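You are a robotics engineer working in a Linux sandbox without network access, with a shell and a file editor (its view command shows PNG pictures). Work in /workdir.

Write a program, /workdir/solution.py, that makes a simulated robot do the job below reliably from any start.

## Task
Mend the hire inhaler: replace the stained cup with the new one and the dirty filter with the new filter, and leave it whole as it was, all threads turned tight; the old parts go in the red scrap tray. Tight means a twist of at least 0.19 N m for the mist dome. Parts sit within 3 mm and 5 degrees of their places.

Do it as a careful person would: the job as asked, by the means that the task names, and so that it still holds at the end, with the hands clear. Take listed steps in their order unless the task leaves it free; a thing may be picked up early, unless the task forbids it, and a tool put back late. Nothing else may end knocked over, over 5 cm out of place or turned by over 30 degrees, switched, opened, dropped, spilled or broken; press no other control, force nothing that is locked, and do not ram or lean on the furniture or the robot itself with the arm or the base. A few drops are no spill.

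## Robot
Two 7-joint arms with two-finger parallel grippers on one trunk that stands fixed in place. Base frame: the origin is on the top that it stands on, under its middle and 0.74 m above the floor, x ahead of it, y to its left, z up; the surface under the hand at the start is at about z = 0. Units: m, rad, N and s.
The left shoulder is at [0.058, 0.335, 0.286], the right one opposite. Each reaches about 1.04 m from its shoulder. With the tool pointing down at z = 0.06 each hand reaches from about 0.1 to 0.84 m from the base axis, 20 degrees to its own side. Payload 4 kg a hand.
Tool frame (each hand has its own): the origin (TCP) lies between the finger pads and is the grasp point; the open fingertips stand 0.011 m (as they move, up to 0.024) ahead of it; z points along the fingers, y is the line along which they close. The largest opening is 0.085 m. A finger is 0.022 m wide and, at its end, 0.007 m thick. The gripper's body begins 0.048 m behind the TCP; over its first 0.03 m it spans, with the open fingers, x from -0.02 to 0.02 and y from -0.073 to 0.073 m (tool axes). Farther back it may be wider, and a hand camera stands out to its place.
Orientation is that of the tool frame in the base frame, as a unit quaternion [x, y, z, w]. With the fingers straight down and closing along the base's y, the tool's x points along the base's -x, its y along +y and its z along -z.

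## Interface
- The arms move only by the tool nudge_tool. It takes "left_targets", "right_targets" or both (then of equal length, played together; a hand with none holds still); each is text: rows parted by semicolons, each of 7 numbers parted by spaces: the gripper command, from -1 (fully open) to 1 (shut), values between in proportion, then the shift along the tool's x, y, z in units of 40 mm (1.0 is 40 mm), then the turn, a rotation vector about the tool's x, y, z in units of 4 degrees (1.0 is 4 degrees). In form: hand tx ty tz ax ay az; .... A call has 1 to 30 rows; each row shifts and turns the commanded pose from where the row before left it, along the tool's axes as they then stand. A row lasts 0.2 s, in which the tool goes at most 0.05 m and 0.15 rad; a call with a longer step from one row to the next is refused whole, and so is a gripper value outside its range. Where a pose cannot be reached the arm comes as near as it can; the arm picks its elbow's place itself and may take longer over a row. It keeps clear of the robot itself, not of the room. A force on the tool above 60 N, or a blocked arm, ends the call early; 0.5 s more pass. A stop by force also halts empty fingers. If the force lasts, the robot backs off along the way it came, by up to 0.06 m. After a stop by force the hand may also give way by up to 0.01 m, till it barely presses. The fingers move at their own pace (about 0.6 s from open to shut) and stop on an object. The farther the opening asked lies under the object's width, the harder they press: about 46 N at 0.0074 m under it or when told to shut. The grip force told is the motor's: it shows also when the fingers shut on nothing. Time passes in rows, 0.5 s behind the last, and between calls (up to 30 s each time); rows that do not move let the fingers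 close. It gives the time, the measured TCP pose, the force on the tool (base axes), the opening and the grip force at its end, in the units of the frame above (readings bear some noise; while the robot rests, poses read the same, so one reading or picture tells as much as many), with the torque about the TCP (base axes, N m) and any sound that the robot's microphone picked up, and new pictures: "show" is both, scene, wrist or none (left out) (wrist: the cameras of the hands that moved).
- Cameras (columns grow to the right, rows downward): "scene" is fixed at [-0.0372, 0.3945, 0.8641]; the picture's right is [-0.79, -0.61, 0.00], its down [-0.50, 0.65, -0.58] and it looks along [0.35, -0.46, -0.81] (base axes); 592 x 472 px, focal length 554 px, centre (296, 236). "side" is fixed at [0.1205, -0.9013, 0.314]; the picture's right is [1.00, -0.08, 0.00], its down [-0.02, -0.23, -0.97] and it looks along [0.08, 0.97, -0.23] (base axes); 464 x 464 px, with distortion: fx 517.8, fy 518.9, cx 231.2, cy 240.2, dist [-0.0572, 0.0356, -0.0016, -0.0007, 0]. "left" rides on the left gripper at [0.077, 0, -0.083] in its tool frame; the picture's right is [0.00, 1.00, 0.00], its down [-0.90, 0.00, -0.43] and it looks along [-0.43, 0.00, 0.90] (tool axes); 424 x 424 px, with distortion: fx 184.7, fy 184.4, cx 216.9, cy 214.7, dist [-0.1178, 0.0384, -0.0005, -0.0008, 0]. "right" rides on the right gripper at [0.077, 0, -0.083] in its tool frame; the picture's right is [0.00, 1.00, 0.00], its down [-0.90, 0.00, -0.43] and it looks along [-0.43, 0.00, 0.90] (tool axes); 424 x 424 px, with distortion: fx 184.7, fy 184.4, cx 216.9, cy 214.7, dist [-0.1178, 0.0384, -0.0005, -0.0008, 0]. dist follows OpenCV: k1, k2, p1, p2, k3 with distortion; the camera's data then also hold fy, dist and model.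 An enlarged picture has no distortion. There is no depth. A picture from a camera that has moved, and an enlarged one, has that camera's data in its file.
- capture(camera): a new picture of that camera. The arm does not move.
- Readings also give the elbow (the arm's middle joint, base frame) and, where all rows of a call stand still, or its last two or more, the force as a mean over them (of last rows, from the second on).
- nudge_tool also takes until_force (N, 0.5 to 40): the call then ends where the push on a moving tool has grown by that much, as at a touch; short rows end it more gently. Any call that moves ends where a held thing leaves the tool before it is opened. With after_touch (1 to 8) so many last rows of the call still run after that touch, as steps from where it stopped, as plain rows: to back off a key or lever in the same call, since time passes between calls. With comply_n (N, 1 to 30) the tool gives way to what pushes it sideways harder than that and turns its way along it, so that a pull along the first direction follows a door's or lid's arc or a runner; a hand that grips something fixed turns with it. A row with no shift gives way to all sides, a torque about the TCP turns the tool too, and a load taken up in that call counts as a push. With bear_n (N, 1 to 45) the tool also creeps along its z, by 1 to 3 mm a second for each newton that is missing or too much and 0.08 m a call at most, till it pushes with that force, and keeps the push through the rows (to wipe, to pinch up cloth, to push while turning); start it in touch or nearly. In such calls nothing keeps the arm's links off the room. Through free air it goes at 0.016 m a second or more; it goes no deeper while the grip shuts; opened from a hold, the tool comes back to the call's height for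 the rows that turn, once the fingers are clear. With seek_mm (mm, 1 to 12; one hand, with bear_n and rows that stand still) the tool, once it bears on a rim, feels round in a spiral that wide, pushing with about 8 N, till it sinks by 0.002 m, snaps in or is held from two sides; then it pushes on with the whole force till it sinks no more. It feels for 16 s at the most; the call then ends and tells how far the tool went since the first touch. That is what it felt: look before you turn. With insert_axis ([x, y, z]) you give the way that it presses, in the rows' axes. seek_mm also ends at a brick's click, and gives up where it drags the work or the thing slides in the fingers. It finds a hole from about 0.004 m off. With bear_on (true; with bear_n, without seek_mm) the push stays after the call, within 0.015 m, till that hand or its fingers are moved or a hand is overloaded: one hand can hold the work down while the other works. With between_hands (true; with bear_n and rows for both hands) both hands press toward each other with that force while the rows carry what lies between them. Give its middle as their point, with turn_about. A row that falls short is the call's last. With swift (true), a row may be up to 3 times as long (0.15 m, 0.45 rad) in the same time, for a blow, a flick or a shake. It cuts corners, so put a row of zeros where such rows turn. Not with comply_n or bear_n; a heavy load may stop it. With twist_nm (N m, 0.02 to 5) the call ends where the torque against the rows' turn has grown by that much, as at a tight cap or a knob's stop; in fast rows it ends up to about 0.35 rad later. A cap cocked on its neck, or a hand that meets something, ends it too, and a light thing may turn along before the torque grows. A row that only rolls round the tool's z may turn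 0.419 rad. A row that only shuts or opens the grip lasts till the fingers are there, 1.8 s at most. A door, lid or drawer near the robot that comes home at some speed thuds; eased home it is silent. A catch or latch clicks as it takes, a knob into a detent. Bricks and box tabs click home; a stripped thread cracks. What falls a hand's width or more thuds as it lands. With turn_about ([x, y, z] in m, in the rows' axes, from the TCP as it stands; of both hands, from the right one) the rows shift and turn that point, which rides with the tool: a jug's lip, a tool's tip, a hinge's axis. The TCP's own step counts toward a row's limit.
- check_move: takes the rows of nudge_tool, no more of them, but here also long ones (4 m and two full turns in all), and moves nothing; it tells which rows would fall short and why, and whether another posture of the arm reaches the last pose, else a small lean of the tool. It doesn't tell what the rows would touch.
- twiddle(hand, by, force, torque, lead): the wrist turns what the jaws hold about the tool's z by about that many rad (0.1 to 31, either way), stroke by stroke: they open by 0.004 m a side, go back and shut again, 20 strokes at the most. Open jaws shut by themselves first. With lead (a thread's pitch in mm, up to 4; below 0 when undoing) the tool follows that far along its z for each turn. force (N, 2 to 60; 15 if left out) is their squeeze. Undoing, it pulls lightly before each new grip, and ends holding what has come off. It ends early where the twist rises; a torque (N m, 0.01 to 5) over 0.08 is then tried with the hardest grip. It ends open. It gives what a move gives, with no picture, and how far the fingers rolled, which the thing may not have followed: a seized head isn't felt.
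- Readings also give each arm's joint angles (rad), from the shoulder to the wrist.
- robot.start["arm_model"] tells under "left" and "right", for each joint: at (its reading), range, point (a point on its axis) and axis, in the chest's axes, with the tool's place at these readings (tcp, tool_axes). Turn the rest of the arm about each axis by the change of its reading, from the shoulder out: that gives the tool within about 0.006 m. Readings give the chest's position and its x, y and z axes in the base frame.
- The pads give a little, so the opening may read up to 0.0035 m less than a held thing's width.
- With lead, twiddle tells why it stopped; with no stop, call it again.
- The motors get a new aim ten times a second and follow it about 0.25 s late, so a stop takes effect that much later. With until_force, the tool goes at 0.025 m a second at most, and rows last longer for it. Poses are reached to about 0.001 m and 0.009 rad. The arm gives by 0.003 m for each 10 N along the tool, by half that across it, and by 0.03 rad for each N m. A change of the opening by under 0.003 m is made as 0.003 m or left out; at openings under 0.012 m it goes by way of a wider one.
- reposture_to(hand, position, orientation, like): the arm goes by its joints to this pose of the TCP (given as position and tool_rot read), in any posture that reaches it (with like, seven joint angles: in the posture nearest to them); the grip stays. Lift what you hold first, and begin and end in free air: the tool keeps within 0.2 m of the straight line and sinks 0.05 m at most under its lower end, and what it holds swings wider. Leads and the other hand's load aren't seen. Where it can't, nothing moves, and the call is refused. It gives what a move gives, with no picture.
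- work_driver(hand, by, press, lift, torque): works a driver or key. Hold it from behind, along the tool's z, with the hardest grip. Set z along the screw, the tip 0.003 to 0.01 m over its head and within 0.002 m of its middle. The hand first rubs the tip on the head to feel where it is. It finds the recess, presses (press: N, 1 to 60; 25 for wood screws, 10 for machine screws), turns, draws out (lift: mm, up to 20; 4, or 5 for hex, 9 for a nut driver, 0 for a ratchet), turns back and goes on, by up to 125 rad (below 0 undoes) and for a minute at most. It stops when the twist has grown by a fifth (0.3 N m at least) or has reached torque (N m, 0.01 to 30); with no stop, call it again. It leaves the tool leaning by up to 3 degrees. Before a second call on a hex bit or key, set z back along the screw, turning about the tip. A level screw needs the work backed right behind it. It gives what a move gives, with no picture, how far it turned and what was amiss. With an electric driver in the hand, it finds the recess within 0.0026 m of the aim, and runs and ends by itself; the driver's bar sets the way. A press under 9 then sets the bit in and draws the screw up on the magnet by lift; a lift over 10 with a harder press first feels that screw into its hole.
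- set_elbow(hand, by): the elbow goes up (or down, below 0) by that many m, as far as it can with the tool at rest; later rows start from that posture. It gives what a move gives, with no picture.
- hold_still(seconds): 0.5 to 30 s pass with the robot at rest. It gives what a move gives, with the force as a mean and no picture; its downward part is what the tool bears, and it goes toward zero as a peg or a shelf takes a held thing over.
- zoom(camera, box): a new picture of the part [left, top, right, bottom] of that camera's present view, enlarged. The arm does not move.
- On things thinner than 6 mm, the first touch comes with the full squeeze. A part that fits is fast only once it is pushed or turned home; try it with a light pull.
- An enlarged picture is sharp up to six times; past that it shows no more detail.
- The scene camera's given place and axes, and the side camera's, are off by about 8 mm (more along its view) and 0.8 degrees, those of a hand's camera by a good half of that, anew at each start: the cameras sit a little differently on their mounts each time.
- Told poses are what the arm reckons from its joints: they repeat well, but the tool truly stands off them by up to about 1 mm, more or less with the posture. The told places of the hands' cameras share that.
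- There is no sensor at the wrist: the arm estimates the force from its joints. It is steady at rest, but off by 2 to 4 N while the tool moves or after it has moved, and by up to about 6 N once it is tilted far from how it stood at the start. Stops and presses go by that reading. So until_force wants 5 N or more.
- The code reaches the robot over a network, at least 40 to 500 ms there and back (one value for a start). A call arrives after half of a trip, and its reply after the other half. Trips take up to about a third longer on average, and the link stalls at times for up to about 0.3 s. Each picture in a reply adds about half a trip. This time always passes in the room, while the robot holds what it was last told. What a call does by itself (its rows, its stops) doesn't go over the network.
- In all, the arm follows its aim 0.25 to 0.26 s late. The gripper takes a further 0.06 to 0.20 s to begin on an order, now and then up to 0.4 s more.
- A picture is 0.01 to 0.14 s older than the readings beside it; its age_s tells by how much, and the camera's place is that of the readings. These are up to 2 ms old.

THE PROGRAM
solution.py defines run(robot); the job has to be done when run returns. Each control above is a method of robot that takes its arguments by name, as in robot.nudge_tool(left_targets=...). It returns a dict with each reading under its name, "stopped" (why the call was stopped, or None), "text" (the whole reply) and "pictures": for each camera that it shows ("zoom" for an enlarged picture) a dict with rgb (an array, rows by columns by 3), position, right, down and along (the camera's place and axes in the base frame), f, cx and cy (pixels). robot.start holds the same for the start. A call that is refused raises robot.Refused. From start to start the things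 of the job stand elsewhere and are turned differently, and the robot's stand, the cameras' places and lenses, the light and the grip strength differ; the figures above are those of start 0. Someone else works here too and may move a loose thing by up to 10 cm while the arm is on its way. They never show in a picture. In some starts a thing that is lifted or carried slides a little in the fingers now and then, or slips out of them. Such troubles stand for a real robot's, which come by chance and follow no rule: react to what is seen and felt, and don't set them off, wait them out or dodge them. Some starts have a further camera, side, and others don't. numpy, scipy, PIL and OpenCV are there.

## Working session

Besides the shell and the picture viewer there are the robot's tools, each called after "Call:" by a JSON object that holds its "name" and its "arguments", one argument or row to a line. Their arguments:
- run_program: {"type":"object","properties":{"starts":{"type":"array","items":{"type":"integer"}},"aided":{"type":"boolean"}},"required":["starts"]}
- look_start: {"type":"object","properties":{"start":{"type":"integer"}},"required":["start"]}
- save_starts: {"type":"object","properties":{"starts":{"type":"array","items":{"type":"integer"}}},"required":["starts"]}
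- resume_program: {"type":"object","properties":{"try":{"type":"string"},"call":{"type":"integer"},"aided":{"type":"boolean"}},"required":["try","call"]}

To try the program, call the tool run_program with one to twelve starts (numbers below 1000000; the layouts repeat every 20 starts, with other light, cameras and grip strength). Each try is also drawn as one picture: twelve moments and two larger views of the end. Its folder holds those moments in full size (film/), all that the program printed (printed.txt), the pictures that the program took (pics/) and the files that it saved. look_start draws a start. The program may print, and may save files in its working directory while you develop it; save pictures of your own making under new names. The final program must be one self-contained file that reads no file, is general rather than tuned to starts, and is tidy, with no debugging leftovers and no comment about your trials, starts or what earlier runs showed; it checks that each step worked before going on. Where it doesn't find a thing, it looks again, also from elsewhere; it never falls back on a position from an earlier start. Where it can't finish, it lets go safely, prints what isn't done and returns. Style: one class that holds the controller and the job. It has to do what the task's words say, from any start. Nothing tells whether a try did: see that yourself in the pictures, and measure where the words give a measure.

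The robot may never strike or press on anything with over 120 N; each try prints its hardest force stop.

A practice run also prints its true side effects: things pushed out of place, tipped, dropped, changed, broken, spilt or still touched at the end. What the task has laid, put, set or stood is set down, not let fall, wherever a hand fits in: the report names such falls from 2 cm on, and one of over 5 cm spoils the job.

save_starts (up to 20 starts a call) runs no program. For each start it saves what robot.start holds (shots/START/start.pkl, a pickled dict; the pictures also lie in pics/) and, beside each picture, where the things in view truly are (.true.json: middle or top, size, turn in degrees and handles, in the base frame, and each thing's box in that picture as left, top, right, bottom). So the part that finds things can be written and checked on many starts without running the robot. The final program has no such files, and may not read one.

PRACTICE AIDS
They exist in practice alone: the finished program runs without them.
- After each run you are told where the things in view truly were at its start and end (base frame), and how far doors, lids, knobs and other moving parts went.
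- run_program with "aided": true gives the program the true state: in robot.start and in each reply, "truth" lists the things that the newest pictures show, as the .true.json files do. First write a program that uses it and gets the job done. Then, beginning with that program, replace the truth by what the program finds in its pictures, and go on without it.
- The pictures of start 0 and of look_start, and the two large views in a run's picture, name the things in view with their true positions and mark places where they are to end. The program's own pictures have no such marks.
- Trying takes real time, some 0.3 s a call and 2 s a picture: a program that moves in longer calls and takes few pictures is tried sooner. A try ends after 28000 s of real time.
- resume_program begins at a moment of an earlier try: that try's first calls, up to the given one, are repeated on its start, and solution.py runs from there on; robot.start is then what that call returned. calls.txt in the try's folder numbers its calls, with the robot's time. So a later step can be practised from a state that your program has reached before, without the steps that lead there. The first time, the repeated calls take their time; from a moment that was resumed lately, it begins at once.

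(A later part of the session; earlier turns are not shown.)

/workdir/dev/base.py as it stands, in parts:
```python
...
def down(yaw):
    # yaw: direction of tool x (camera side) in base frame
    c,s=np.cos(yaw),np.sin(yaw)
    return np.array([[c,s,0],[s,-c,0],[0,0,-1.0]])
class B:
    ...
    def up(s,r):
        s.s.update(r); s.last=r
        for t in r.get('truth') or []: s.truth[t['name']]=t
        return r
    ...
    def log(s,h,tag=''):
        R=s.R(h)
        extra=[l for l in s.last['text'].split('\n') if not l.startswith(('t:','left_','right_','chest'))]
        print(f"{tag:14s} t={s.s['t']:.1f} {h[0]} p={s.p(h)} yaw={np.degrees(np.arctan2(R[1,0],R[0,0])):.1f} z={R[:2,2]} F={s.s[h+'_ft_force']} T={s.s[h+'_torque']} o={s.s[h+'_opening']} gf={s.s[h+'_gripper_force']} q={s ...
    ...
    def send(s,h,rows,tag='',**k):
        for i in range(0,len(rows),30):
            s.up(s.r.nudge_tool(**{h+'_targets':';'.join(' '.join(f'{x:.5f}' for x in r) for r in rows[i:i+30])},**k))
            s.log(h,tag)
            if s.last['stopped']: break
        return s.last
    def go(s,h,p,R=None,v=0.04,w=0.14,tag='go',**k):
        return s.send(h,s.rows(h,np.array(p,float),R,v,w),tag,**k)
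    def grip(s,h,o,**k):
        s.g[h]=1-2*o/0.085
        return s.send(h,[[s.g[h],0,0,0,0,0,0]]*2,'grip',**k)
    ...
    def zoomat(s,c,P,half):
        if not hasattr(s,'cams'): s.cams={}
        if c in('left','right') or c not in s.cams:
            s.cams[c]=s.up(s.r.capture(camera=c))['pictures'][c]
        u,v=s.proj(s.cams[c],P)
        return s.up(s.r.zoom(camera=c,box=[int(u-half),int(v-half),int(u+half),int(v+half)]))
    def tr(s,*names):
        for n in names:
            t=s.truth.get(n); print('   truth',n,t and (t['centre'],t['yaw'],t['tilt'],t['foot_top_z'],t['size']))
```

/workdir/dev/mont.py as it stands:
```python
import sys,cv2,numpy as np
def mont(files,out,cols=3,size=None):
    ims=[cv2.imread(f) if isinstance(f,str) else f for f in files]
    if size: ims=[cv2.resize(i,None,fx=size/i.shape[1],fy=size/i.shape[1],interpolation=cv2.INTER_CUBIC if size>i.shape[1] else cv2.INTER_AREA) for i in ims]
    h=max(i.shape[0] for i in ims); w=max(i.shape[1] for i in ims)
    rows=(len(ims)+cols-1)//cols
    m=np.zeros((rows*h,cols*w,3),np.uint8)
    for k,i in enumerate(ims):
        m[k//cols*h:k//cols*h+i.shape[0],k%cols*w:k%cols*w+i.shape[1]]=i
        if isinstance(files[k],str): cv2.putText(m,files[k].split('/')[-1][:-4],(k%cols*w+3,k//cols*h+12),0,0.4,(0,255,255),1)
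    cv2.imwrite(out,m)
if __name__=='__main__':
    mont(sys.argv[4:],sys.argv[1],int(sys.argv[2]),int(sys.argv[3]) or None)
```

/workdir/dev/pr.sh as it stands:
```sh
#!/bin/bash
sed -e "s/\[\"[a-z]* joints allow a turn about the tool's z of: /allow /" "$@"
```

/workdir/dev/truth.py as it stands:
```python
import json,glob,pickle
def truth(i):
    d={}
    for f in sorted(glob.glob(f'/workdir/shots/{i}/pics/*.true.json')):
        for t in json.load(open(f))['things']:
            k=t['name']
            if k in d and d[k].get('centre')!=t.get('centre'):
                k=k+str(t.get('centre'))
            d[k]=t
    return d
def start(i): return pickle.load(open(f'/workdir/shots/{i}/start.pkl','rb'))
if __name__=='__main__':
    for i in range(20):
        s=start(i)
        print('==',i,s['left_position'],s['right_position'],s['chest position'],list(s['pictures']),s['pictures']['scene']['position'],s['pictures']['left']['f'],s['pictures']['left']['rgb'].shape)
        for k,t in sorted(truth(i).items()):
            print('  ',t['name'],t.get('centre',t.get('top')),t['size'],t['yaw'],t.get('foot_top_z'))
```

Call:
{"name": "resume_program", "arguments": {
  "try": "004_start7",
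  "call": 31,
  "aided": true
}}

```text
start 7: the program ran to its end; ended at 153 s after 51 calls; force stops 0; side effects: hi hood is still touched; picture: runs/005_start7/film.png
truly, at the start (base frame, m): new cup middle [0.322, 0.211, 0.019], turned 177.0 degrees; new filter middle [0.219, 0.026, 0.014], turned -50.0 degrees; mist dome middle [0.314, 0.074, 0.09], turned -75.0 degrees; mouthpiece middle [0.314, 0.074, 0.126], turned -75.0 degrees; filter cap middle [0.341, -0.028, 0.071], turned -75.0 degrees; stained cup middle [0.314, 0.074, 0.071], turned -75.0 degrees; red scrap tray top [0.37, -0.248, 0.004], turned -98.0 degrees; scrap tray middle [0.37, -0.248, 0.014], turned -98.0 degrees; wash bottle middle [0.697, -0.338, 0.105], turned -100.0 degrees; leaflet middle [0.55, 0.07, 0.133], turned -71.0 degrees; sea salt spray box middle [0.49, 0.503, 0.075], turned -79.0 degrees; sea salt spray box middle [0.463, 0.584, 0.075], turned -72.0 degrees; hire inhaler middle [0.32, 0.029, 0.037], turned -75.0 degrees
truly, at the end (base frame, m): new cup middle [0.322, 0.211, 0.019], turned 177.0 degrees; new filter middle [0.219, 0.026, 0.014], turned -50.0 degrees; filter cap middle [0.341, -0.029, 0.075], turned -70.0 degrees; stained cup middle [0.301, 0.31, 0.019], turned -75.0 degrees; red scrap tray top [0.37, -0.248, 0.004], turned -98.0 degrees; hire inhaler middle [0.316, 0.025, 0.04], turned -70.0 degrees; leaflet middle [0.55, 0.07, 0.133], turned -71.0 degrees; scrap tray middle [0.37, -0.248, 0.014], turned -98.0 degrees; wash bottle middle [0.697, -0.338, 0.105], turned -100.0 degrees
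e tool's z of: [6.109, 0.0]"]
   truth filter cap ([0.342, -0.028, 0.071], -71.0, 0, [0.055, 0.086], [0.034, 0.034, 0.031])
   truth hire inhaler ([0.318, 0.028, 0.037], -71.0, 0, [0.0, 0.074], [0.21, 0.13, 0.074])
pull           t=148.2 l p=[ 0.3411 -0.0281  0.0841] yaw=-172.8 z=[ 0.0084 -0.0055] F=[2.9, 1.2, -9.4] T=[-0.18, -0.21, -0.3] o=0.0331 gf=40.1 q=[1.616, 1.587, 1.993, 1.827, -1.482, 1.976, -3.042] stop=None ["left joints allow a turn about the tool's z of: [6.109, 0.0]"]
   truth filter cap ([0.341, -0.028, 0.071], -71.0, 0, [0.055, 0.086], [0.034, 0.034, 0.031])
   truth hire inhaler ([0.317, 0.027, 0.037], -71.0, 0, [0.0, 0.074], [0.21, 0.13, 0.074])
pull           t=149.4 l p=[ 0.3411 -0.0282  0.0845] yaw=-172.7 z=[ 0.0065 -0.0076] F=[2.0, 1.7, -10.0] T=[-0.33, -0.24, -0.2] o=0.0331 gf=39.6 q=[1.616, 1.585, 1.993, 1.827, -1.482, 1.976, -3.044] stop=None ["left joints allow a turn about the tool's z of: [6.109, 0.0]"]
   truth filter cap ([0.341, -0.028, 0.071], -71.0, 0, [0.056, 0.087], [0.034, 0.034, 0.031])
   truth hire inhaler ([0.316, 0.027, 0.037], -71.0, 0, [0.0, 0.075], [0.21, 0.13, 0.074])
pull           t=150.6 l p=[ 0.3411 -0.0289  0.0874] yaw=-172.2 z=[ 0.0072 -0.0175] F=[0.8, 1.4, -14.6] T=[-0.67, -0.25, -0.14] o=0.0331 gf=39.7 q=[1.616, 1.576, 1.991, 1.833, -1.482, 1.974, -3.047] stop=None ["left joints allow a turn about the tool's z of: [6.283, 0.0]"]
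   truth filter cap ([0.341, -0.029, 0.074], -70.0, 1, [0.058, 0.09], [0.034, 0.034, 0.031])
   truth hire inhaler ([0.316, 0.025, 0.039], -70.0, 1, [0.0, 0.078], [0.21, 0.13, 0.074])
pull           t=151.8 l p=[ 0.3408 -0.0284  0.0879] yaw=-172.2 z=[ 0.0073 -0.0195] F=[1.1, 0.3, -15.2] T=[-0.62, -0.3, -0.08] o=0.0331 gf=40.3 q=[1.616, 1.574, 1.993, 1.836, -1.48, 1.974, -3.044] stop=None ["left joints allow a turn about the tool's z of: [6.283, 0.0]"]
   truth filter cap ([0.341, -0.029, 0.075], -70.0, 1, [0.059, 0.09], [0.034, 0.034, 0.031])
   truth hire inhaler ([0.316, 0.025, 0.039], -70.0, 1, [0.0, 0.079], [0.21, 0.13, 0.074])
pull           t=153.1 l p=[ 0.3411 -0.0283  0.0881] yaw=-172.1 z=[ 0.0074 -0.0195] F=[0.6, 1.0, -15.8] T=[-0.62, -0.3, -0.04] o=0.0331 gf=39.8 q=[1.616, 1.573, 1.993, 1.834, -1.48, 1.974, -3.046] stop=None ["left joints allow a turn about the tool's z of: [6.283, 0.0]"]
   truth filter cap ([0.341, -0.029, 0.075], -70.0, 1, [0.059, 0.091], [0.034, 0.034, 0.031])
   truth hire inhaler ([0.316, 0.025, 0.04], -70.0, 2, [0.0, 0.079], [0.21, 0.13, 0.074])
```

```bash
cd /workdir; dev/pr.sh runs/005_start7/printed.txt | cut -c1-230 | grep -v "^go.*o=0.08" | head -48; tail -52 runs/005_start7/calls.txt | tr '\n' ';'; python3 dev/mont.py pics/m1.png 4 0 runs/005_start7/pics/*zoom*.png
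```

```text
go             t=90.3 l p=[0.2    0.1696 0.1597] yaw=180.0 z=[-0.004 -0.008] F=[0.9, 0.4, 0.7] T=[-0.11, 0.03, -0.06] o=0.0552 gf=0.0 q=[2.117, 0.693, 1.983, 2.44, -0.707, 1.14, -2.826] stop=None allow [6.283, 0.0]"]
go             t=91.5 l p=[0.2006 0.1702 0.1129] yaw=180.0 z=[-0.004 -0.008] F=[0.5, 0.7, -0.5] T=[-0.12, 0.11, 0.07] o=0.0552 gf=0.1 q=[1.951, 0.777, 1.803, 2.531, -0.904, 1.063, -2.644] stop=None ["left hand out of reach, approa
go             t=93.6 l p=[0.2009 0.1687 0.1095] yaw=180.0 z=[-0.004  0.   ] F=[-0.5, 0.5, -0.7] T=[0.03, 0.06, -0.02] o=0.0552 gf=0.0 q=[1.923, 0.426, 1.429, 2.529, -0.709, 0.681, -3.06] stop=None ['left hand out of reach, approa
go             t=95.0 l p=[0.2022 0.167  0.1062] yaw=-180.0 z=[-0.002  0.002] F=[-0.5, 0.1, 0.3] T=[0.11, 0.17, 0.28] o=0.0552 gf=0.1 q=[1.89, 0.422, 1.379, 2.529, -0.717, 0.661, -3.067] stop=None ['left hand out of reach, approac
grip           t=96.5 l p=[0.202  0.167  0.1062] yaw=180.0 z=[-0.004  0.   ] F=[-0.5, 0.3, 0.4] T=[0.08, 0.16, 0.28] o=0.0851 gf=0.0 q=[1.89, 0.422, 1.379, 2.529, -0.717, 0.661, -3.067] stop=None allow [6.283, -0.349]"]
   truth mist dome ([0.163, 0.278, 0.029], 59.0, 106, [-0.017, 0.076], [0.057, 0.057, 0.056])
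grip           t=104.8 l p=[0.3136 0.074  0.1003] yaw=180.0 z=[-0.002  0.   ] F=[0.2, 1.1, -0.3] T=[-0.25, 0.16, 0.01] o=0.0345 gf=2.2 q=[1.674, 0.958, 1.508, 2.115, -1.051, 1.223, -2.815] stop=None allow [6.283, -0.349]"]
go             t=108.8 l p=[0.3139 0.0742 0.1102] yaw=180.0 z=[-0.002  0.   ] F=[0.5, 0.8, 1.0] T=[-0.15, 0.03, -0.14] o=0.0345 gf=2.3 q=[1.684, 0.941, 1.527, 2.103, -1.025, 1.237, -2.831] stop=None allow [6.283, -0.349]"]
go             t=110.3 l p=[0.3143 0.0737 0.1398] yaw=180.0 z=[-0.002  0.   ] F=[0.3, 0.3, -0.1] T=[-0.12, 0.15, -0.04] o=0.0345 gf=2.9 q=[1.714, 0.895, 1.587, 2.065, -0.951, 1.283, -2.878] stop=None allow [6.283, -0.349]"]
   truth stained cup ([0.315, 0.074, 0.11], -75.0, 0, [0.091, 0.129], [0.036, 0.036, 0.038])
   truth hire inhaler ([0.32, 0.029, 0.037], -75.0, 0, [0.0, 0.074], [0.21, 0.13, 0.074])
go             t=112.7 l p=[0.2989 0.3104 0.1393] yaw=180.0 z=[-0.002 -0.002] F=[-0.5, 0.2, -0.6] T=[-0.11, -0.04, -0.15] o=0.0345 gf=1.9 q=[1.253, 0.597, 1.703, 2.41, -0.74, 0.972, -2.189] stop=None allow [6.283, -1.571]"]
go             t=114.1 l p=[0.3002 0.3103 0.0546] yaw=-179.9 z=[-0.004  0.002] F=[0.2, 0.4, 0.2] T=[-0.02, 0.07, 0.03] o=0.0345 gf=2.2 q=[0.939, 0.738, 1.279, 2.522, -1.166, 0.775, -1.864] stop=None allow [6.283, -1.396]"]
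go             t=116.5 l p=[0.3005 0.3099 0.0448] yaw=180.0 z=[-0.002  0.   ] F=[0.0, 1.5, 0.6] T=[-0.25, 0.07, -0.04] o=0.0345 gf=1.6 q=[0.883, 0.726, 1.178, 2.532, -1.223, 0.71, -1.834] stop=stopped in row 8 (left hand): the for
grip           t=118.5 l p=[0.3005 0.3099 0.0447] yaw=180.0 z=[-0.002  0.   ] F=[0.0, 1.3, 0.6] T=[-0.24, 0.07, -0.03] o=0.0851 gf=0.0 q=[0.883, 0.728, 1.178, 2.532, -1.223, 0.71, -1.833] stop=None allow [6.283, -1.222]"]
   truth stained cup ([0.301, 0.31, 0.019], -75.0, 0, [0.0, 0.038], [0.036, 0.036, 0.038])
grip           t=135.3 l p=[ 0.3408 -0.028   0.0836] yaw=-179.9 z=[-0.002  0.004] F=[0.3, 0.2, 0.0] T=[-0.11, 0.03, 0.13] o=0.0331 gf=39.7 q=[1.672, 1.194, 1.543, 1.815, -1.206, 1.459, -3.026] stop=None allow [6.283, 0.0]"]
turn           t=136.9 l p=[ 0.3409 -0.028   0.0836] yaw=-177.7 z=[-0.006   0.0019] F=[-1.4, 3.9, -1.0] T=[-0.2, 0.14, -0.66] o=0.0331 gf=39.8 q=[1.672, 1.272, 1.634, 1.813, -1.264, 1.562, -3.032] stop=None allow [6.283, 0.0]"]
   truth filter cap ([0.341, -0.028, 0.071], -75.0, 0, [0.055, 0.086], [0.034, 0.034, 0.031])
   truth hire inhaler ([0.32, 0.029, 0.037], -75.0, 0, [0.0, 0.074], [0.21, 0.13, 0.074])
turn           t=138.4 l p=[ 0.3441 -0.0264  0.0839] yaw=-173.1 z=[ 0.0001 -0.002 ] F=[8.4, 5.4, -0.2] T=[-0.21, 0.48, -0.53] o=0.0331 gf=39.5 q=[1.599, 1.599, 2.007, 1.815, -1.489, 2.0, -3.033] stop=None allow [6.109, 0.0]"]
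   truth filter cap ([0.344, -0.026, 0.071], -71.0, 0, [0.055, 0.086], [0.034, 0.034, 0.031])
   truth hire inhaler ([0.32, 0.029, 0.037], -71.0, 0, [0.0, 0.074], [0.21, 0.13, 0.074])
turn           t=139.6 l p=[ 0.3442 -0.0263  0.0838] yaw=-173.0 z=[ 0.0022 -0.0039] F=[8.1, 5.6, -0.1] T=[-0.21, 0.29, -0.53] o=0.0331 gf=40.4 q=[1.599, 1.599, 2.007, 1.819, -1.491, 2.0, -3.033] stop=None ['left hand out of reach,
   truth filter cap ([0.344, -0.026, 0.071], -71.0, 0, [0.055, 0.086], [0.034, 0.034, 0.031])
   truth hire inhaler ([0.32, 0.029, 0.037], -71.0, 0, [0.0, 0.074], [0.21, 0.13, 0.074])
turn           t=140.8 l p=[ 0.3442 -0.0263  0.0838] yaw=-173.0 z=[ 0.0044 -0.0057] F=[8.0, 5.7, 0.0] T=[-0.24, 0.21, -0.52] o=0.0331 gf=39.5 q=[1.6, 1.6, 2.007, 1.82, -1.492, 1.998, -3.032] stop=None ['left hand out of reach, app
   truth filter cap ([0.344, -0.026, 0.071], -71.0, 0, [0.055, 0.086], [0.034, 0.034, 0.031])
   truth hire inhaler ([0.32, 0.029, 0.037], -71.0, 0, [0.0, 0.074], [0.21, 0.13, 0.074])
pull           t=142.0 l p=[ 0.3441 -0.0263  0.0838] yaw=-172.8 z=[ 0.0064 -0.0056] F=[8.1, 5.9, 0.0] T=[-0.26, 0.11, -0.4] o=0.0331 gf=40.0 q=[1.602, 1.6, 2.009, 1.824, -1.492, 1.997, -3.037] stop=None allow [6.109, 0.0]"]
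   truth filter cap ([0.344, -0.026, 0.071], -71.0, 0, [0.055, 0.086], [0.034, 0.034, 0.031])
   truth hire inhaler ([0.32, 0.029, 0.037], -71.0, 0, [0.0, 0.074], [0.21, 0.13, 0.074])
pull           t=143.2 l p=[ 0.3435 -0.0267  0.0839] yaw=-172.7 z=[ 0.0104 -0.0053] F=[7.5, 4.9, -1.8] T=[-0.31, -0.13, -0.3] o=0.0331 gf=39.5 q=[1.606, 1.6, 2.009, 1.826, -1.492, 1.995, -3.04] stop=None allow [6.109, 0.0]"]
   truth filter cap ([0.343, -0.027, 0.071], -71.0, 0, [0.055, 0.086], [0.034, 0.034, 0.031])
   truth hire inhaler ([0.319, 0.028, 0.037], -71.0, 0, [0.0, 0.074], [0.21, 0.13, 0.074])
pull           t=144.5 l p=[ 0.3427 -0.027   0.0837] yaw=-172.8 z=[ 0.0104 -0.0054] F=[6.7, 3.2, -4.9] T=[-0.42, -0.19, -0.32] o=0.0331 gf=39.7 q=[1.607, 1.602, 2.011, 1.827, -1.492, 1.995, -3.04] stop=None allow [6.109, 0.0]"]
   truth filter cap ([0.343, -0.027, 0.071], -71.0, 0, [0.055, 0.086], [0.034, 0.034, 0.031])
   truth hire inhaler ([0.319, 0.028, 0.037], -71.0, 0, [0.0, 0.074], [0.21, 0.13, 0.074])
pull           t=145.7 l p=[ 0.3427 -0.027   0.0837] yaw=-172.9 z=[ 0.0102 -0.0034] F=[6.5, 3.3, -4.5] T=[-0.36, -0.18, -0.38] o=0.0331 gf=40.1 q=[1.613, 1.588, 1.995, 1.827, -1.484, 1.976, -3.039] stop=None allow [6.109, 0.0]"]
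   truth filter cap ([0.343, -0.027, 0.071], -71.0, 0, [0.055, 0.086], [0.034, 0.034, 0.031])
   truth hire inhaler ([0.319, 0.028, 0.037], -71.0, 0, [0.0, 0.074], [0.21, 0.13, 0.074])
pull           t=146.9 l p=[ 0.3422 -0.0274  0.0837] yaw=-172.9 z=[ 0.0102 -0.0034] F=[3.8, 2.3, -8.7] T=[-0.39, -0.24, -0.31] o=0.0331 gf=39.5 q=[1.614, 1.587, 1.993, 1.826, -1.482, 1.976, -3.04] stop=None allow [6.109, 0.0]"]
   truth filter cap ([0.342, -0.028, 0.071], -71.0, 0, [0.055, 0.086], [0.034, 0.034, 0.031])
   truth hire inhaler ([0.318, 0.028, 0.037], -71.0, 0, [0.0, 0.074], [0.21, 0.13, 0.074])
pull           t=148.2 l p=[ 0.3411 -0.0281  0.0841] yaw=-172.8 z=[ 0.0084 -0.0055] F=[2.9, 1.2, -9.4] T=[-0.18, -0.21, -0.3] o=0.0331 gf=40.1 q=[1.616, 1.587, 1.993, 1.827, -1.482, 1.976, -3.042] stop=None allow [6.109, 0.0]"]
   truth filter cap ([0.341, -0.028, 0.071], -71.0, 0, [0.055, 0.086], [0.034, 0.034, 0.031])
   truth hire inhaler ([0.317, 0.027, 0.037], -71.0, 0, [0.0, 0.074], [0.21, 0.13, 0.074])
pull           t=149.4 l p=[ 0.3411 -0.0282  0.0845] yaw=-172.7 z=[ 0.0065 -0.0076] F=[2.0, 1.7, -10.0] T=[-0.33, -0.24, -0.2] o=0.0331 gf=39.6 q=[1.616, 1.585, 1.993, 1.827, -1.482, 1.976, -3.044] stop=None allow [6.109, 0.0]"]
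31 87.2 s nudge_tool;32 88.0 s capture;33 90.3 s nudge_tool;34 91.5 s nudge_tool;35 93.6 s nudge_tool;36 95.0 s nudge_tool;37 96.5 s nudge_tool;38 98.2 s nudge_tool;39 99.9 s nudge_tool;40 101.1 s nudge_tool;41 101.5 s capture;42 102.0 s zoom;43 103.2 s nudge_tool;44 104.8 s nudge_tool;45 105.2 s capture;46 105.7 s zoom;47 106.2 s capture;48 106.8 s zoom;49 108.8 s nudge_tool;50 110.3 s nudge_tool;51 112.7 s nudge_tool;52 114.1 s nudge_tool;53 116.5 s nudge_tool;54 118.5 s nudge_tool;55 120.2 s nudge_tool;56 123.0 s nudge_tool;57 124.8 s nudge_tool;58 125.1 s capture;59 125.6 s zoom;60 127.1 s nudge_tool;61 127.4 s capture;62 128.0 s zoom;63 130.4 s nudge_tool;64 130.7 s capture;65 131.3 s zoom;66 133.4 s nudge_tool;67 135.3 s nudge_tool;68 135.7 s zoom;69 136.9 s nudge_tool;70 138.4 s nudge_tool;71 139.6 s nudge_tool;72 140.8 s nudge_tool;73 142.0 s nudge_tool;74 143.2 s nudge_tool;75 144.5 s nudge_tool;76 145.7 s nudge_tool;77 146.9 s nudge_tool;78 148.2 s nudge_tool;79 149.4 s nudge_tool;80 150.6 s nudge_tool;81 151.8 s nudge_tool;82 153.1 s nudge_tool;
```

View /workdir/pics/m1.png

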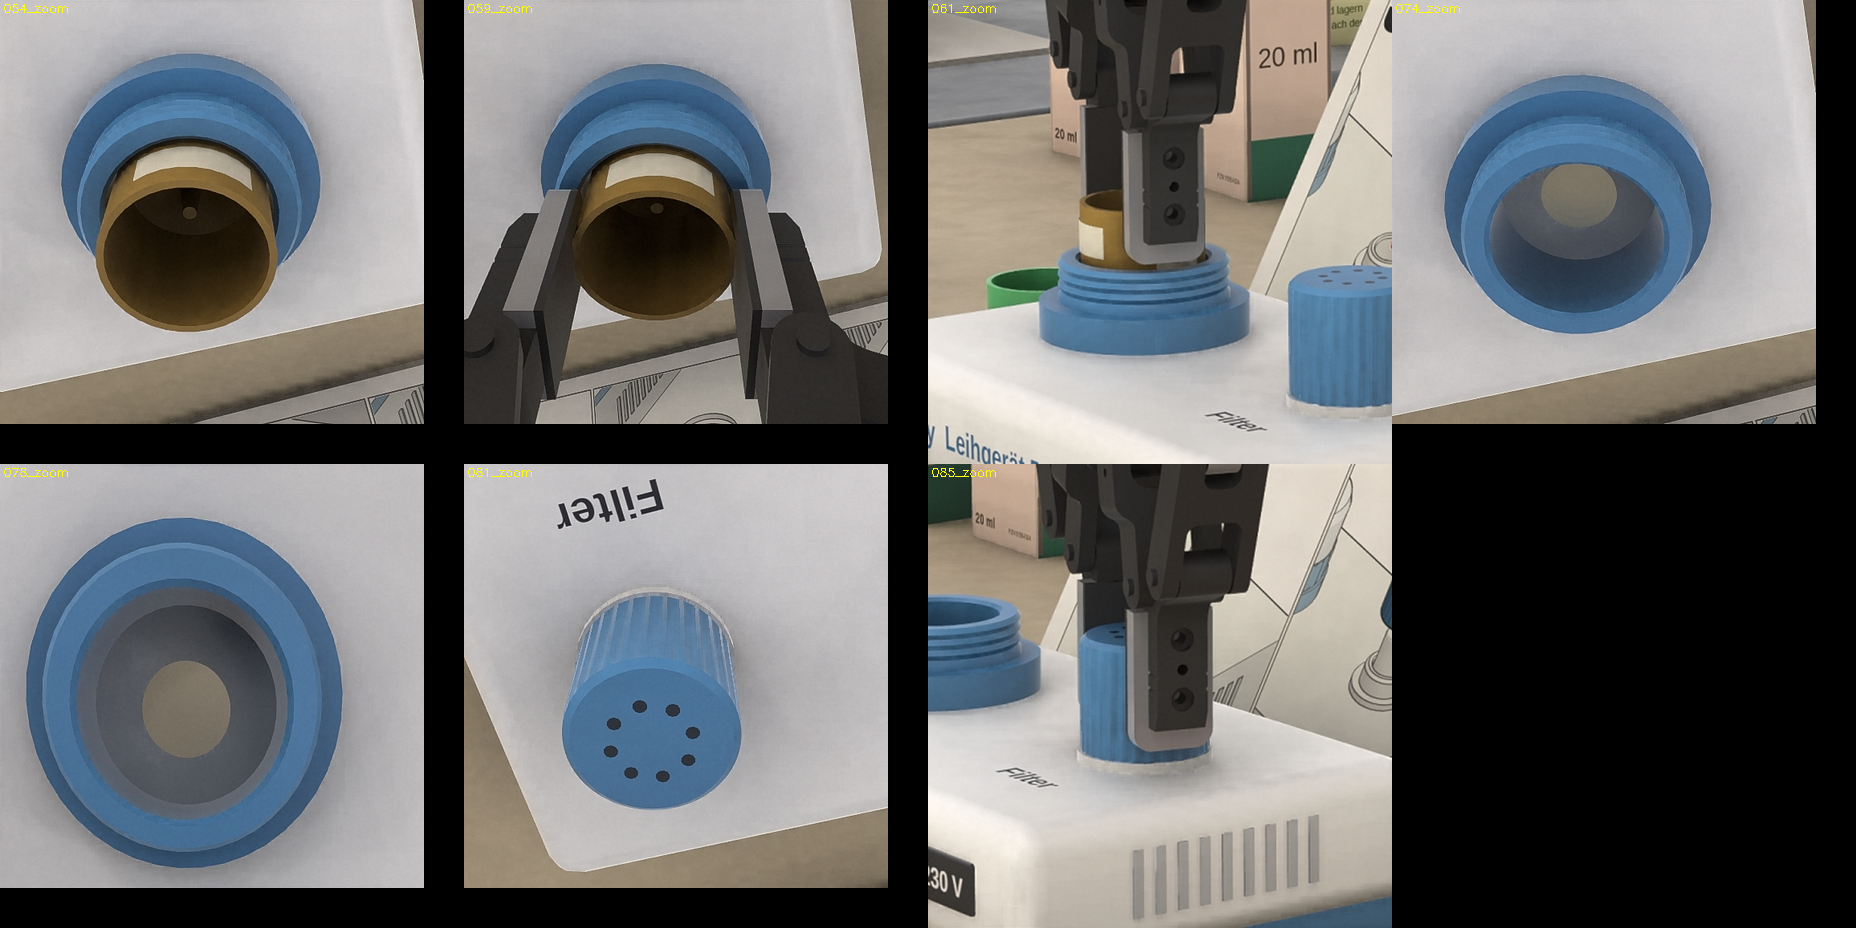

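```bash
cd /workdir; grep -n "out of reach" runs/005_start7/printed.txt | head -3 | cut -c190-; grep "stopped in row" runs/005_start7/printed.txt | cut -c190-; cat > dev/exp.py <<'E'
def run(robot):
    print(robot.start['text']); print(list(robot.start))
    b=B(robot); h='left'
    print(b.g)
    b.up(robot.capture(camera='side'))
    S=[0.2,0.17]
    b.go(h,[*S,0.16],down(np.pi),show='both')
    print(b.last['text'])
    b.tr('mist dome')
E
cat dev/base.py dev/exp.py > solution.py
```

```text
 stop=None ["left hand out of reach, approached as far as the arm can: row 2 (row 2: the arm would meet the robot's body; short by 0.026 m and 0.0 rad)", "left joints allow a turn about the tool's z of: [6.283, -0.175]"]
 stop=None ['left hand out of reach, approached as far as the arm can: row 3 (row 3: joint 4, 7 at its end (1 is at the shoulder); short by 0.003 m and 0.0 rad)', "left joints allow a turn about the tool's z of: [6.283, -0.349]"]
stop=None ['left hand out of reach, approached as far as the arm can: row 3 (row 3: joint 4, 7 at its end (1 is at the shoulder); short by 0.004 m and 0.0 rad)', "left joints allow a turn about the tool's z of: [6.283, -0.349]"]
top=stopped in row 8 (left hand): the force on the tool changed by as much as was asked; the commanded pose now lies on the row's line, as far along as the tool got ["left joints allow a turn about the tool's z of: [6.283, -1.222]", "stopped in row 8 (left hand): the force on the tool changed by as much as was asked; the commanded pose now lies on the row's line, as far along as the tool got"]
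```

Call:
{"name": "resume_program", "arguments": {
  "try": "004_start7",
  "call": 31,
  "aided": true
}}

```text
start 7: the program ran to its end; ended at 91 s after 2 calls; force stops 0; side effects: none; picture: runs/006_start7/film.png
truly, at the start (base frame, m): new cup middle [0.322, 0.211, 0.019], turned 177.0 degrees; new filter middle [0.219, 0.026, 0.014], turned -50.0 degrees; mist dome middle [0.314, 0.074, 0.09], turned -75.0 degrees; mouthpiece middle [0.314, 0.074, 0.126], turned -75.0 degrees; filter cap middle [0.341, -0.028, 0.071], turned -75.0 degrees; stained cup middle [0.314, 0.074, 0.071], turned -75.0 degrees; red scrap tray top [0.37, -0.248, 0.004], turned -98.0 degrees; scrap tray middle [0.37, -0.248, 0.014], turned -98.0 degrees; wash bottle middle [0.697, -0.338, 0.105], turned -100.0 degrees; leaflet middle [0.55, 0.07, 0.133], turned -71.0 degrees; sea salt spray box middle [0.49, 0.503, 0.075], turned -79.0 degrees; sea salt spray box middle [0.463, 0.584, 0.075], turned -72.0 degrees; hire inhaler middle [0.32, 0.029, 0.037], turned -75.0 degrees
truly, at the end (base frame, m): new cup middle [0.322, 0.211, 0.019], turned 177.0 degrees; new filter middle [0.219, 0.026, 0.014], turned -50.0 degrees; mist dome middle [0.165, 0.279, 0.029], turned 58.0 degrees; mouthpiece middle [0.14, 0.303, 0.019], turned 59.0 degrees; filter cap middle [0.341, -0.028, 0.071], turned -75.0 degrees; stained cup middle [0.314, 0.074, 0.071], turned -75.0 degrees; red scrap tray top [0.37, -0.248, 0.004], turned -98.0 degrees; hire inhaler middle [0.32, 0.029, 0.037], turned -75.0 degrees; scrap tray middle [0.37, -0.248, 0.014], turned -98.0 degrees; leaflet middle [0.55, 0.07, 0.133], turned -71.0 degrees; wash bottle middle [0.697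, -0.338, 0.105], turned -100.0 degrees
t: 87.2
left_position: [0.314, 0.0743, 0.1606]
left_tool_rot: [0.213, 0.977, -0.001, 0.002]
left_ft_force: [-0.1, 0.7, -1.1]
left_torque: [-0.1, 0.09, -0.05]
left_opening: 0.0552
left_gripper_force: 0.3
left_joint angles: [1.628, 0.52, 1.19, 2.039, -0.593, 0.979, -2.843]
left_elbow: [0.0569, 0.1151, 0.6479]
right_position: [0.3495, -0.2997, 0.3293]
right_tool_rot: [0.0, 1.0, 0.0, 0.0]
right_ft_force: [1.5, 0.8, -0.1]
right_torque: [-0.21, 0.32, 0.25]
right_opening: 0.0851
right_gripper_force: 0.0
right_joint angles: [-1.536, 0.089, -1.698, 1.799, 0.091, 1.354, 2.958]
right_elbow: [0.049, -0.362, 0.7051]
left joints allow a turn about the tool's z of: [6.283, -0.873]
chest position: [-0.0, 0.0001, 0.2857]
chest axes: [[1.0, 0.0, 0.0], [0.0, 1.0, 0.0], [0.0, 0.0, 1.0]]
['stopped', 'text', 't', 'left_position', 'left_tool_rot', 'left_ft_force', 'left_torque', 'left_opening', 'left_gripper_force', 'left_joint angles', 'left_elbow', 'right_position', 'right_tool_rot', 'right_ft_force', 'right_torque', 'right_opening', 'right_gripper_force', 'right_joint angles', 'right_elbow', "left joints allow a turn about the tool's z of", 'chest position', 'chest axes', 'truth', 'pictures', 'arm_model']
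{'left': -0.2988235294117645, 'right': -1.0}
go             t=90.3 l p=[0.2    0.1696 0.1597] yaw=180.0 z=[-0.004 -0.008] F=[0.9, 0.4, 0.7] T=[-0.11, 0.03, -0.06] o=0.0552 gf=0.0 q=[2.117, 0.693, 1.983, 2.44, -0.707, 1.14, -2.826] stop=None ["left joints allow a turn about the tool's z of: [6.283, 0.0]"]
t: 90.3
left_position: [0.2, 0.1696, 0.1597]
left_tool_rot: [0.0, 1.0, -0.004, -0.002]
left_ft_force: [0.9, 0.4, 0.7]
left_torque: [-0.11, 0.03, -0.06]
left_opening: 0.0552
left_gripper_force: 0.0
left_joint angles: [2.117, 0.693, 1.983, 2.44, -0.707, 1.14, -2.826]
left_elbow: [-0.07, 0.0888, 0.606]
right_position: [0.3496, -0.2996, 0.3293]
right_tool_rot: [0.0, 1.0, 0.0, 0.0]
right_ft_force: [1.3, 0.7, -0.1]
right_torque: [-0.2, 0.27, 0.23]
right_opening: 0.0851
right_gripper_force: 0.1
right_joint angles: [-1.536, 0.091, -1.7, 1.799, 0.093, 1.354, 2.958]
right_elbow: [0.049, -0.362, 0.7051]
left joints allow a turn about the tool's z of: [6.283, 0.0]
chest position: [-0.0, 0.0001, 0.2857]
chest axes: [[1.0, 0.0, 0.0], [0.0, 1.0, 0.0], [0.0, 0.0, 1.0]]
   truth mist dome ([0.152, 0.268, 0.029], 80.0, 106, [-0.013, 0.07], [0.057, 0.057, 0.056])
```

```bash
cd /workdir; cat > dev/exp.py <<'E'
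def run(robot):
    b=B(robot); h='left'
    b.up(robot.hold_still(seconds=0.5)); b.log(h,'hold')
    b.g[h]=1
    S=[0.2,0.17]
    b.go(h,[*S,0.16],down(np.pi),show='both')
    b.tr('mist dome')
    # commanded vs measured
    for k in range(3):
        b.send(h,[[1,0,0,0,0,0,0]],'zero')
    print(robot.check_move(left_targets='1 0 0 3 0 0 0')['text'])
    print(robot.check_move(left_targets='1 0 0 -1 0 0 0'))
    print(robot.check_move(left_targets='1 3 -3 1 0 0 0; 1 1 -1 0 0 0 0'))
    print(robot.check_move(left_targets='1 0 0 0 0 0 -20'))
    try:
        b.up(robot.reposture_to(hand='right',position=[0.35,-0.2,0.3],orientation=[0.7071,0.7071,0,0],like=[0,0.3,0,1.8,0,1.0,0])); b.log('right','repo')
        b.up(robot.set_elbow(hand='right',by=-0.05)); b.log('right','elb')
        b.up(robot.set_elbow(hand='right',by=0.2)); b.log('right','elb')
    except robot.Refused as e: print('refused',e)
E
cat dev/base.py dev/exp.py > solution.py
```

```text
(no output)
```

Call:
{"name": "resume_program", "arguments": {
  "try": "004_start7",
  "call": 31,
  "aided": true
}}

```text
start 7: the program ran to its end; ended at 107 s after 12 calls; force stops 0; side effects: hi dome is still touched; picture: runs/007_start7/film.png
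truly, at the start (base frame, m): new cup middle [0.322, 0.211, 0.019], turned 177.0 degrees; new filter middle [0.219, 0.026, 0.014], turned -50.0 degrees; mist dome middle [0.314, 0.074, 0.09], turned -75.0 degrees; mouthpiece middle [0.314, 0.074, 0.126], turned -75.0 degrees; filter cap middle [0.341, -0.028, 0.071], turned -75.0 degrees; stained cup middle [0.314, 0.074, 0.071], turned -75.0 degrees; red scrap tray top [0.37, -0.248, 0.004], turned -98.0 degrees; scrap tray middle [0.37, -0.248, 0.014], turned -98.0 degrees; wash bottle middle [0.697, -0.338, 0.105], turned -100.0 degrees; leaflet middle [0.55, 0.07, 0.133], turned -71.0 degrees; sea salt spray box middle [0.49, 0.503, 0.075], turned -79.0 degrees; sea salt spray box middle [0.463, 0.584, 0.075], turned -72.0 degrees; hire inhaler middle [0.32, 0.029, 0.037], turned -75.0 degrees
truly, at the end (base frame, m): new cup middle [0.322, 0.211, 0.019], turned 177.0 degrees; new filter middle [0.219, 0.026, 0.014], turned -50.0 degrees; mist dome middle [0.2, 0.169, 0.147], turned 165.0 degrees; mouthpiece middle [0.2, 0.169, 0.183], turned 165.0 degrees; filter cap middle [0.341, -0.028, 0.071], turned -75.0 degrees; stained cup middle [0.314, 0.074, 0.071], turned -75.0 degrees; red scrap tray top [0.37, -0.248, 0.004], turned -98.0 degrees; hire inhaler middle [0.32, 0.029, 0.037], turned -75.0 degrees; scrap tray middle [0.37, -0.248, 0.014], turned -98.0 degrees; leaflet middle [0.55, 0.07, 0.133], turned -71.0 degrees; wash bottle middle [0.697, -0.338, 0.105], turned -100.0 degrees
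 1 (row 1: the arm would meet the robot's body; short by 0.0 m and 1.152 rad; another posture of the arm reaches the last pose)", 'left hand would fall short': "row 1 (row 1: the arm would meet the robot's body; short by 0.0 m and 1.152 rad; another posture of the arm reaches the last pose)", 'truth': [{'name': 'new cup', 'centre': [0.322, 0.211, 0.019], 'size': [0.036, 0.036, 0.038], 'yaw': 177.0, 'tilt': 0, 'foot_top_z': [0.0, 0.038]}, {'name': 'new filter', 'centre': [0.219, 0.026, 0.014], 'size': [0.017, 0.017, 0.028], 'yaw': -50.0, 'tilt': 0, 'foot_top_z': [0.0, 0.028]}, {'name': 'mist dome', 'centre': [0.2, 0.169, 0.147], 'size': [0.057, 0.057, 0.056], 'yaw': 165.0, 'tilt': 1, 'foot_top_z': [0.118, 0.175]}, {'name': 'mouthpiece', 'centre': [0.2, 0.169, 0.183], 'size': [0.029, 0.029, 0.04], 'yaw': 165.0, 'tilt': 1, 'foot_top_z': [0.162, 0.203]}, {'name': 'filter cap', 'centre': [0.341, -0.028, 0.071], 'size': [0.034, 0.034, 0.031], 'yaw': -75.0, 'tilt': 0, 'foot_top_z': [0.055, 0.086]}, {'name': 'stained cup', 'centre': [0.314, 0.074, 0.071], 'size': [0.036, 0.036, 0.038], 'yaw': -75.0, 'tilt': 0, 'foot_top_z': [0.052, 0.09]}, {'name': 'red scrap tray', 'top': [0.37, -0.248, 0.004], 'size': [0.138, 0.098], 'yaw': -98.0}, {'name': 'hire inhaler', 'centre': [0.32, 0.029, 0.037], 'size': [0.21, 0.13, 0.074], 'yaw': -75.0, 'tilt': 0, 'foot_top_z': [0.0, 0.074]}, {'name': 'scrap tray', 'centre': [0.37, -0.248, 0.014], 'size': [0.15, 0.11, 0.028], 'yaw': -98.0, 'tilt': 0, 'foot_top_z': [0.0, 0.028]}, {'name': 'leaflet', 'centre': [0.55, 0.07, 0.133], 'size': [0.42, 0.193, 0.265], 'yaw': -71.0, 'tilt': 0, 'foot_top_z': [0.0, 0.265]}, {'name': 'wash bottle', 'centre': [0.697, -0.338, 0.105], 'size': [0.103, 0.074, 0.209], 'yaw': -100.0, 'tilt': 0, 'foot_top_z': [0.0, 0.209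]}], 'pictures': {}}
repo           t=102.1 r p=[ 0.3501 -0.2002  0.3   ] yaw=90.2 z=[-0.0028  0.0028] F=[0.4, 0.6, 0.7] T=[-0.21, 0.25, 0.18] o=0.0851 gf=0.1 q=[-0.295, 0.087, -0.761, 1.819, 0.059, 1.26, 1.091] stop=None []
elb            t=105.1 r p=[ 0.3503 -0.2002  0.3   ] yaw=90.2 z=[-0.0028  0.0028] F=[-1.0, 0.1, 0.7] T=[-0.17, -0.17, 0.23] o=0.0851 gf=0.0 q=[-0.73, 0.522, -1.684, 1.81, 0.522, 1.417, 0.515] stop=None []
elb            t=107.2 r p=[ 0.3499 -0.2001  0.2997] yaw=90.2 z=[-0.0014  0.0014] F=[0.7, 0.2, 0.8] T=[-0.11, 0.06, 0.17] o=0.0851 gf=0.1 q=[-0.679, 0.195, -1.264, 1.813, 0.19, 1.274, 0.937] stop=None ['right hand out of reach, approached as far as the arm can: row 1']
```

```bash
cd /workdir; dev/pr.sh runs/007_start7/printed.txt | cut -c1-330; python3 - <<'E'
import sys; sys.path.insert(0,'dev')
from truth import *
for i in (0,5,10,16):
    m=start(i)['arm_model']
    for h in m: print(i,h,m[h]['point'][:2],m[h]['axis'][0],m[h]['at'])
E
```

```text
hold           t=89.0 l p=[0.3141 0.0743 0.1604] yaw=155.4 z=[ 0.0035 -0.0028] F=[0.0, 0.8, -1.0] T=[-0.1, 0.09, -0.06] o=0.0552 gf=39.8 q=[1.627, 0.52, 1.189, 2.039, -0.593, 0.977, -2.843] stop=None []
go             t=90.8 l p=[0.1996 0.1694 0.1597] yaw=179.9 z=[-0.002 -0.006] F=[0.7, 0.7, 0.0] T=[-0.15, -0.02, 0.11] o=0.0552 gf=39.8 q=[2.121, 0.696, 1.986, 2.442, -0.709, 1.141, -2.824] stop=None allow [6.283, 0.0]"]
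   truth mist dome ([0.2, 0.169, 0.146], 165.0, 1, [0.118, 0.175], [0.057, 0.057, 0.056])
zero           t=92.2 l p=[0.1999 0.1693 0.1598] yaw=179.9 z=[-0.002 -0.008] F=[0.6, 0.8, 0.0] T=[-0.15, -0.03, 0.11] o=0.0552 gf=39.1 q=[2.121, 0.695, 1.986, 2.44, -0.709, 1.141, -2.824] stop=None allow [6.283, 0.0]"]
zero           t=93.2 l p=[0.1999 0.1693 0.1598] yaw=179.9 z=[-0.002 -0.004] F=[0.6, 0.8, -0.1] T=[-0.16, -0.04, 0.11] o=0.0552 gf=38.8 q=[2.121, 0.695, 1.986, 2.44, -0.709, 1.141, -2.824] stop=None allow [6.283, 0.0]"]
zero           t=94.3 l p=[0.1999 0.1693 0.1598] yaw=179.9 z=[-0.002 -0.006] F=[0.8, 0.8, -0.1] T=[-0.16, -0.01, 0.1] o=0.0552 gf=40.0 q=[2.121, 0.695, 1.986, 2.44, -0.709, 1.141, -2.824] stop=None allow [6.283, 0.0]"]
left hand would fall short: row 1 (row 1: joint 4 at its end (1 is at the shoulder); short by 0.069 m and 0.0 rad; no clear posture reaches the last pose from here; it does with the tool turned by [0.0, 0.262, 0.0] rad about the base axes)
{'stopped': None, 'text': 'every row is in reach', 'every row is in reach': '', 'truth': [{'name': 'new cup', 'centre': [0.322, 0.211, 0.019], 'size': [0.036, 0.036, 0.038], 'yaw': 177.0, 'tilt': 0, 'foot_top_z': [0.0, 0.038]}, {'name': 'new filter', 'centre': [0.219, 0.026, 0.014], 'size': [0.017, 0.017, 0.028], 'yaw': -50.0, '
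{'stopped': None, 'text': "left hand would fall short: row 1, 2 (row 1: the arm would meet the robot's body; short by 0.052 m and 0.0 rad; no clear posture reaches the last pose from here; it does with the tool turned by [-0.367, 0.367, 0.0] rad about the base axes)", 'left hand would fall short': "row 1, 2 (row 1: the arm would
{'stopped': None, 'text': "left hand would fall short: row 1 (row 1: the arm would meet the robot's body; short by 0.0 m and 1.152 rad; another posture of the arm reaches the last pose)", 'left hand would fall short': "row 1 (row 1: the arm would meet the robot's body; short by 0.0 m and 1.152 rad; another posture of the arm rea
repo           t=102.1 r p=[ 0.3501 -0.2002  0.3   ] yaw=90.2 z=[-0.0028  0.0028] F=[0.4, 0.6, 0.7] T=[-0.21, 0.25, 0.18] o=0.0851 gf=0.1 q=[-0.295, 0.087, -0.761, 1.819, 0.059, 1.26, 1.091] stop=None []
elb            t=105.1 r p=[ 0.3503 -0.2002  0.3   ] yaw=90.2 z=[-0.0028  0.0028] F=[-1.0, 0.1, 0.7] T=[-0.17, -0.17, 0.23] o=0.0851 gf=0.0 q=[-0.73, 0.522, -1.684, 1.81, 0.522, 1.417, 0.515] stop=None []
elb            t=107.2 r p=[ 0.3499 -0.2001  0.2997] yaw=90.2 z=[-0.0014  0.0014] F=[0.7, 0.2, 0.8] T=[-0.11, 0.06, 0.17] o=0.0851 gf=0.1 q=[-0.679, 0.195, -1.264, 1.813, 0.19, 1.274, 0.937] stop=None ['right hand out of reach, approached as far as the arm can: row 1']
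0 left [[0.06, 0.33, -0.1283], [0.058, 0.335, 0.0]] [0.0, 0.0, -1.0] [-0.38694, 0.54175, -1.02887, 1.46189, 0.4653, 1.39749, 2.4836]
0 right [[0.06, -0.33, -0.1283], [0.06, -0.3354, 0.0]] [0.0, 0.0, 1.0] [-0.00052, 0.35936, -0.68871, 1.43937, 0.22759, 1.42611, 2.45481]
5 left [[0.06, 0.33, -0.1283], [0.0621, 0.3349, 0.0]] [0.0, 0.0, -1.0] [0.40753, 0.29077, 0.96761, 1.67307, -0.24714, 1.3076, -2.53631]
5 right [[0.06, -0.33, -0.1283], [0.0638, -0.3338, 0.0]] [0.0, 0.0, 1.0] [0.79116, 0.36128, -0.01693, 1.42105, 0.00628, 1.35717, 2.33385]
10 left [[0.06, 0.33, -0.1283], [0.0629, 0.3345, 0.0]] [0.0, 0.0, -1.0] [0.56426, 0.39933, -0.04119, 1.06273, 0.01641, 1.67883, 2.54068]
10 right [[0.06, -0.33, -0.1283], [0.0648, -0.3276, 0.0]] [0.0, 0.0, 1.0] [2.0279, -0.53337, 1.22889, 1.73468, 0.49934, 1.59977, 2.30855]
16 left [[0.06, 0.33, -0.1283], [0.0636, 0.334, 0.0]] [0.0, 0.0, -1.0] [0.73199, 0.21799, 0.04328, 1.33465, -0.00785, 1.58912, 2.45341]
16 right [[0.06, -0.33, -0.1283], [0.0567, -0.3343, 0.0]] [0.0, 0.0, 1.0] [-0.65607, 0.5414, -1.34338, 1.42349, 0.52796, 1.57917, 2.49652]
```

```bash
cd /workdir; cat > dev/exp.py <<'E'
def run(robot):
    b=B(robot); h='right'
    P=np.array([0.38,-0.42,0.2])
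    b.go(h,[*P[:2],0.32]); b.go(h,P,down(np.radians(180-28)))
    b.zoomat('side',P+[0,0,0.1],160)
    b.go(h,P,down(np.radians(90-28)))
    b.zoomat('side',P+[0,0,0.1],160)
    for o in (0.085,0.055,0.03,0.0):
        b.grip(h,o); b.zoomat('side',P+[0,0,0.04],90)
    b.go(h,[0.38,-0.42,0.35],down(np.pi))
    h='left'
    b.go(h,[0.4,0.2,0.35]); b.go(h,[0.3,0.0,0.3],down(np.radians(330)))
    b.up(robot.capture(camera=h))
    b.go(h,[0.25,0.0,0.2],down(np.radians(360)))
    b.up(robot.capture(camera=h))
    b.zoomat(h,[0,0,0.1],100)
    b.zoomat('scene',[0,0,0.1],100)
    b.zoomat('side',[0,0,0.25],160)
    b.zoomat('side',[0.5,0.1,0.13],100)
E
cat dev/base.py dev/exp.py > solution.py
python3 - <<'E'
import sys; sys.path.insert(0,'dev')
from truth import *
from mont import mont
mont([start(i)['pictures']['side']['rgb'][:,:,::-1].copy() for i in range(20)],'pics/sides.png',5,380)
for i in range(20): print(i,start(i)['pictures']['side']['position'],end='; ')
E
```

```text
0 [ 0.1205 -0.9013  0.314 ]; 1 [-0.2772  1.1652  0.4016]; 2 [ 0.1952 -0.7785  0.3415]; 3 [ 0.3703 -0.8617  0.3958]; 4 [ 0.5481 -0.7996  0.4392]; 5 [ 0.2776 -0.7824  0.3396]; 6 [0.0704 0.7399 0.3501]; 7 [-0.0632 -1.1543  0.3535]; 8 [0.6345 1.2178 0.5153]; 9 [-0.1875  1.0277  0.4276]; 10 [ 0.7061 -1.1264  0.4954]; 11 [ 0.069  -0.7881  0.3036]; 12 [ 0.1525 -1.1745  0.5856]; 13 [-0.8346  0.2423  0.513 ]; 14 [-0.3893 -0.3413  0.5093]; 15 [-0.0094  0.7695  0.3131]; 16 [-0.3876  0.3382  0.3615]; 17 [ 0.1721 -0.7987  0.3585]; 18 [-0.47    0.3769  0.5207]; 19 [-0.1594 -1.1266  0.3686]; 
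```

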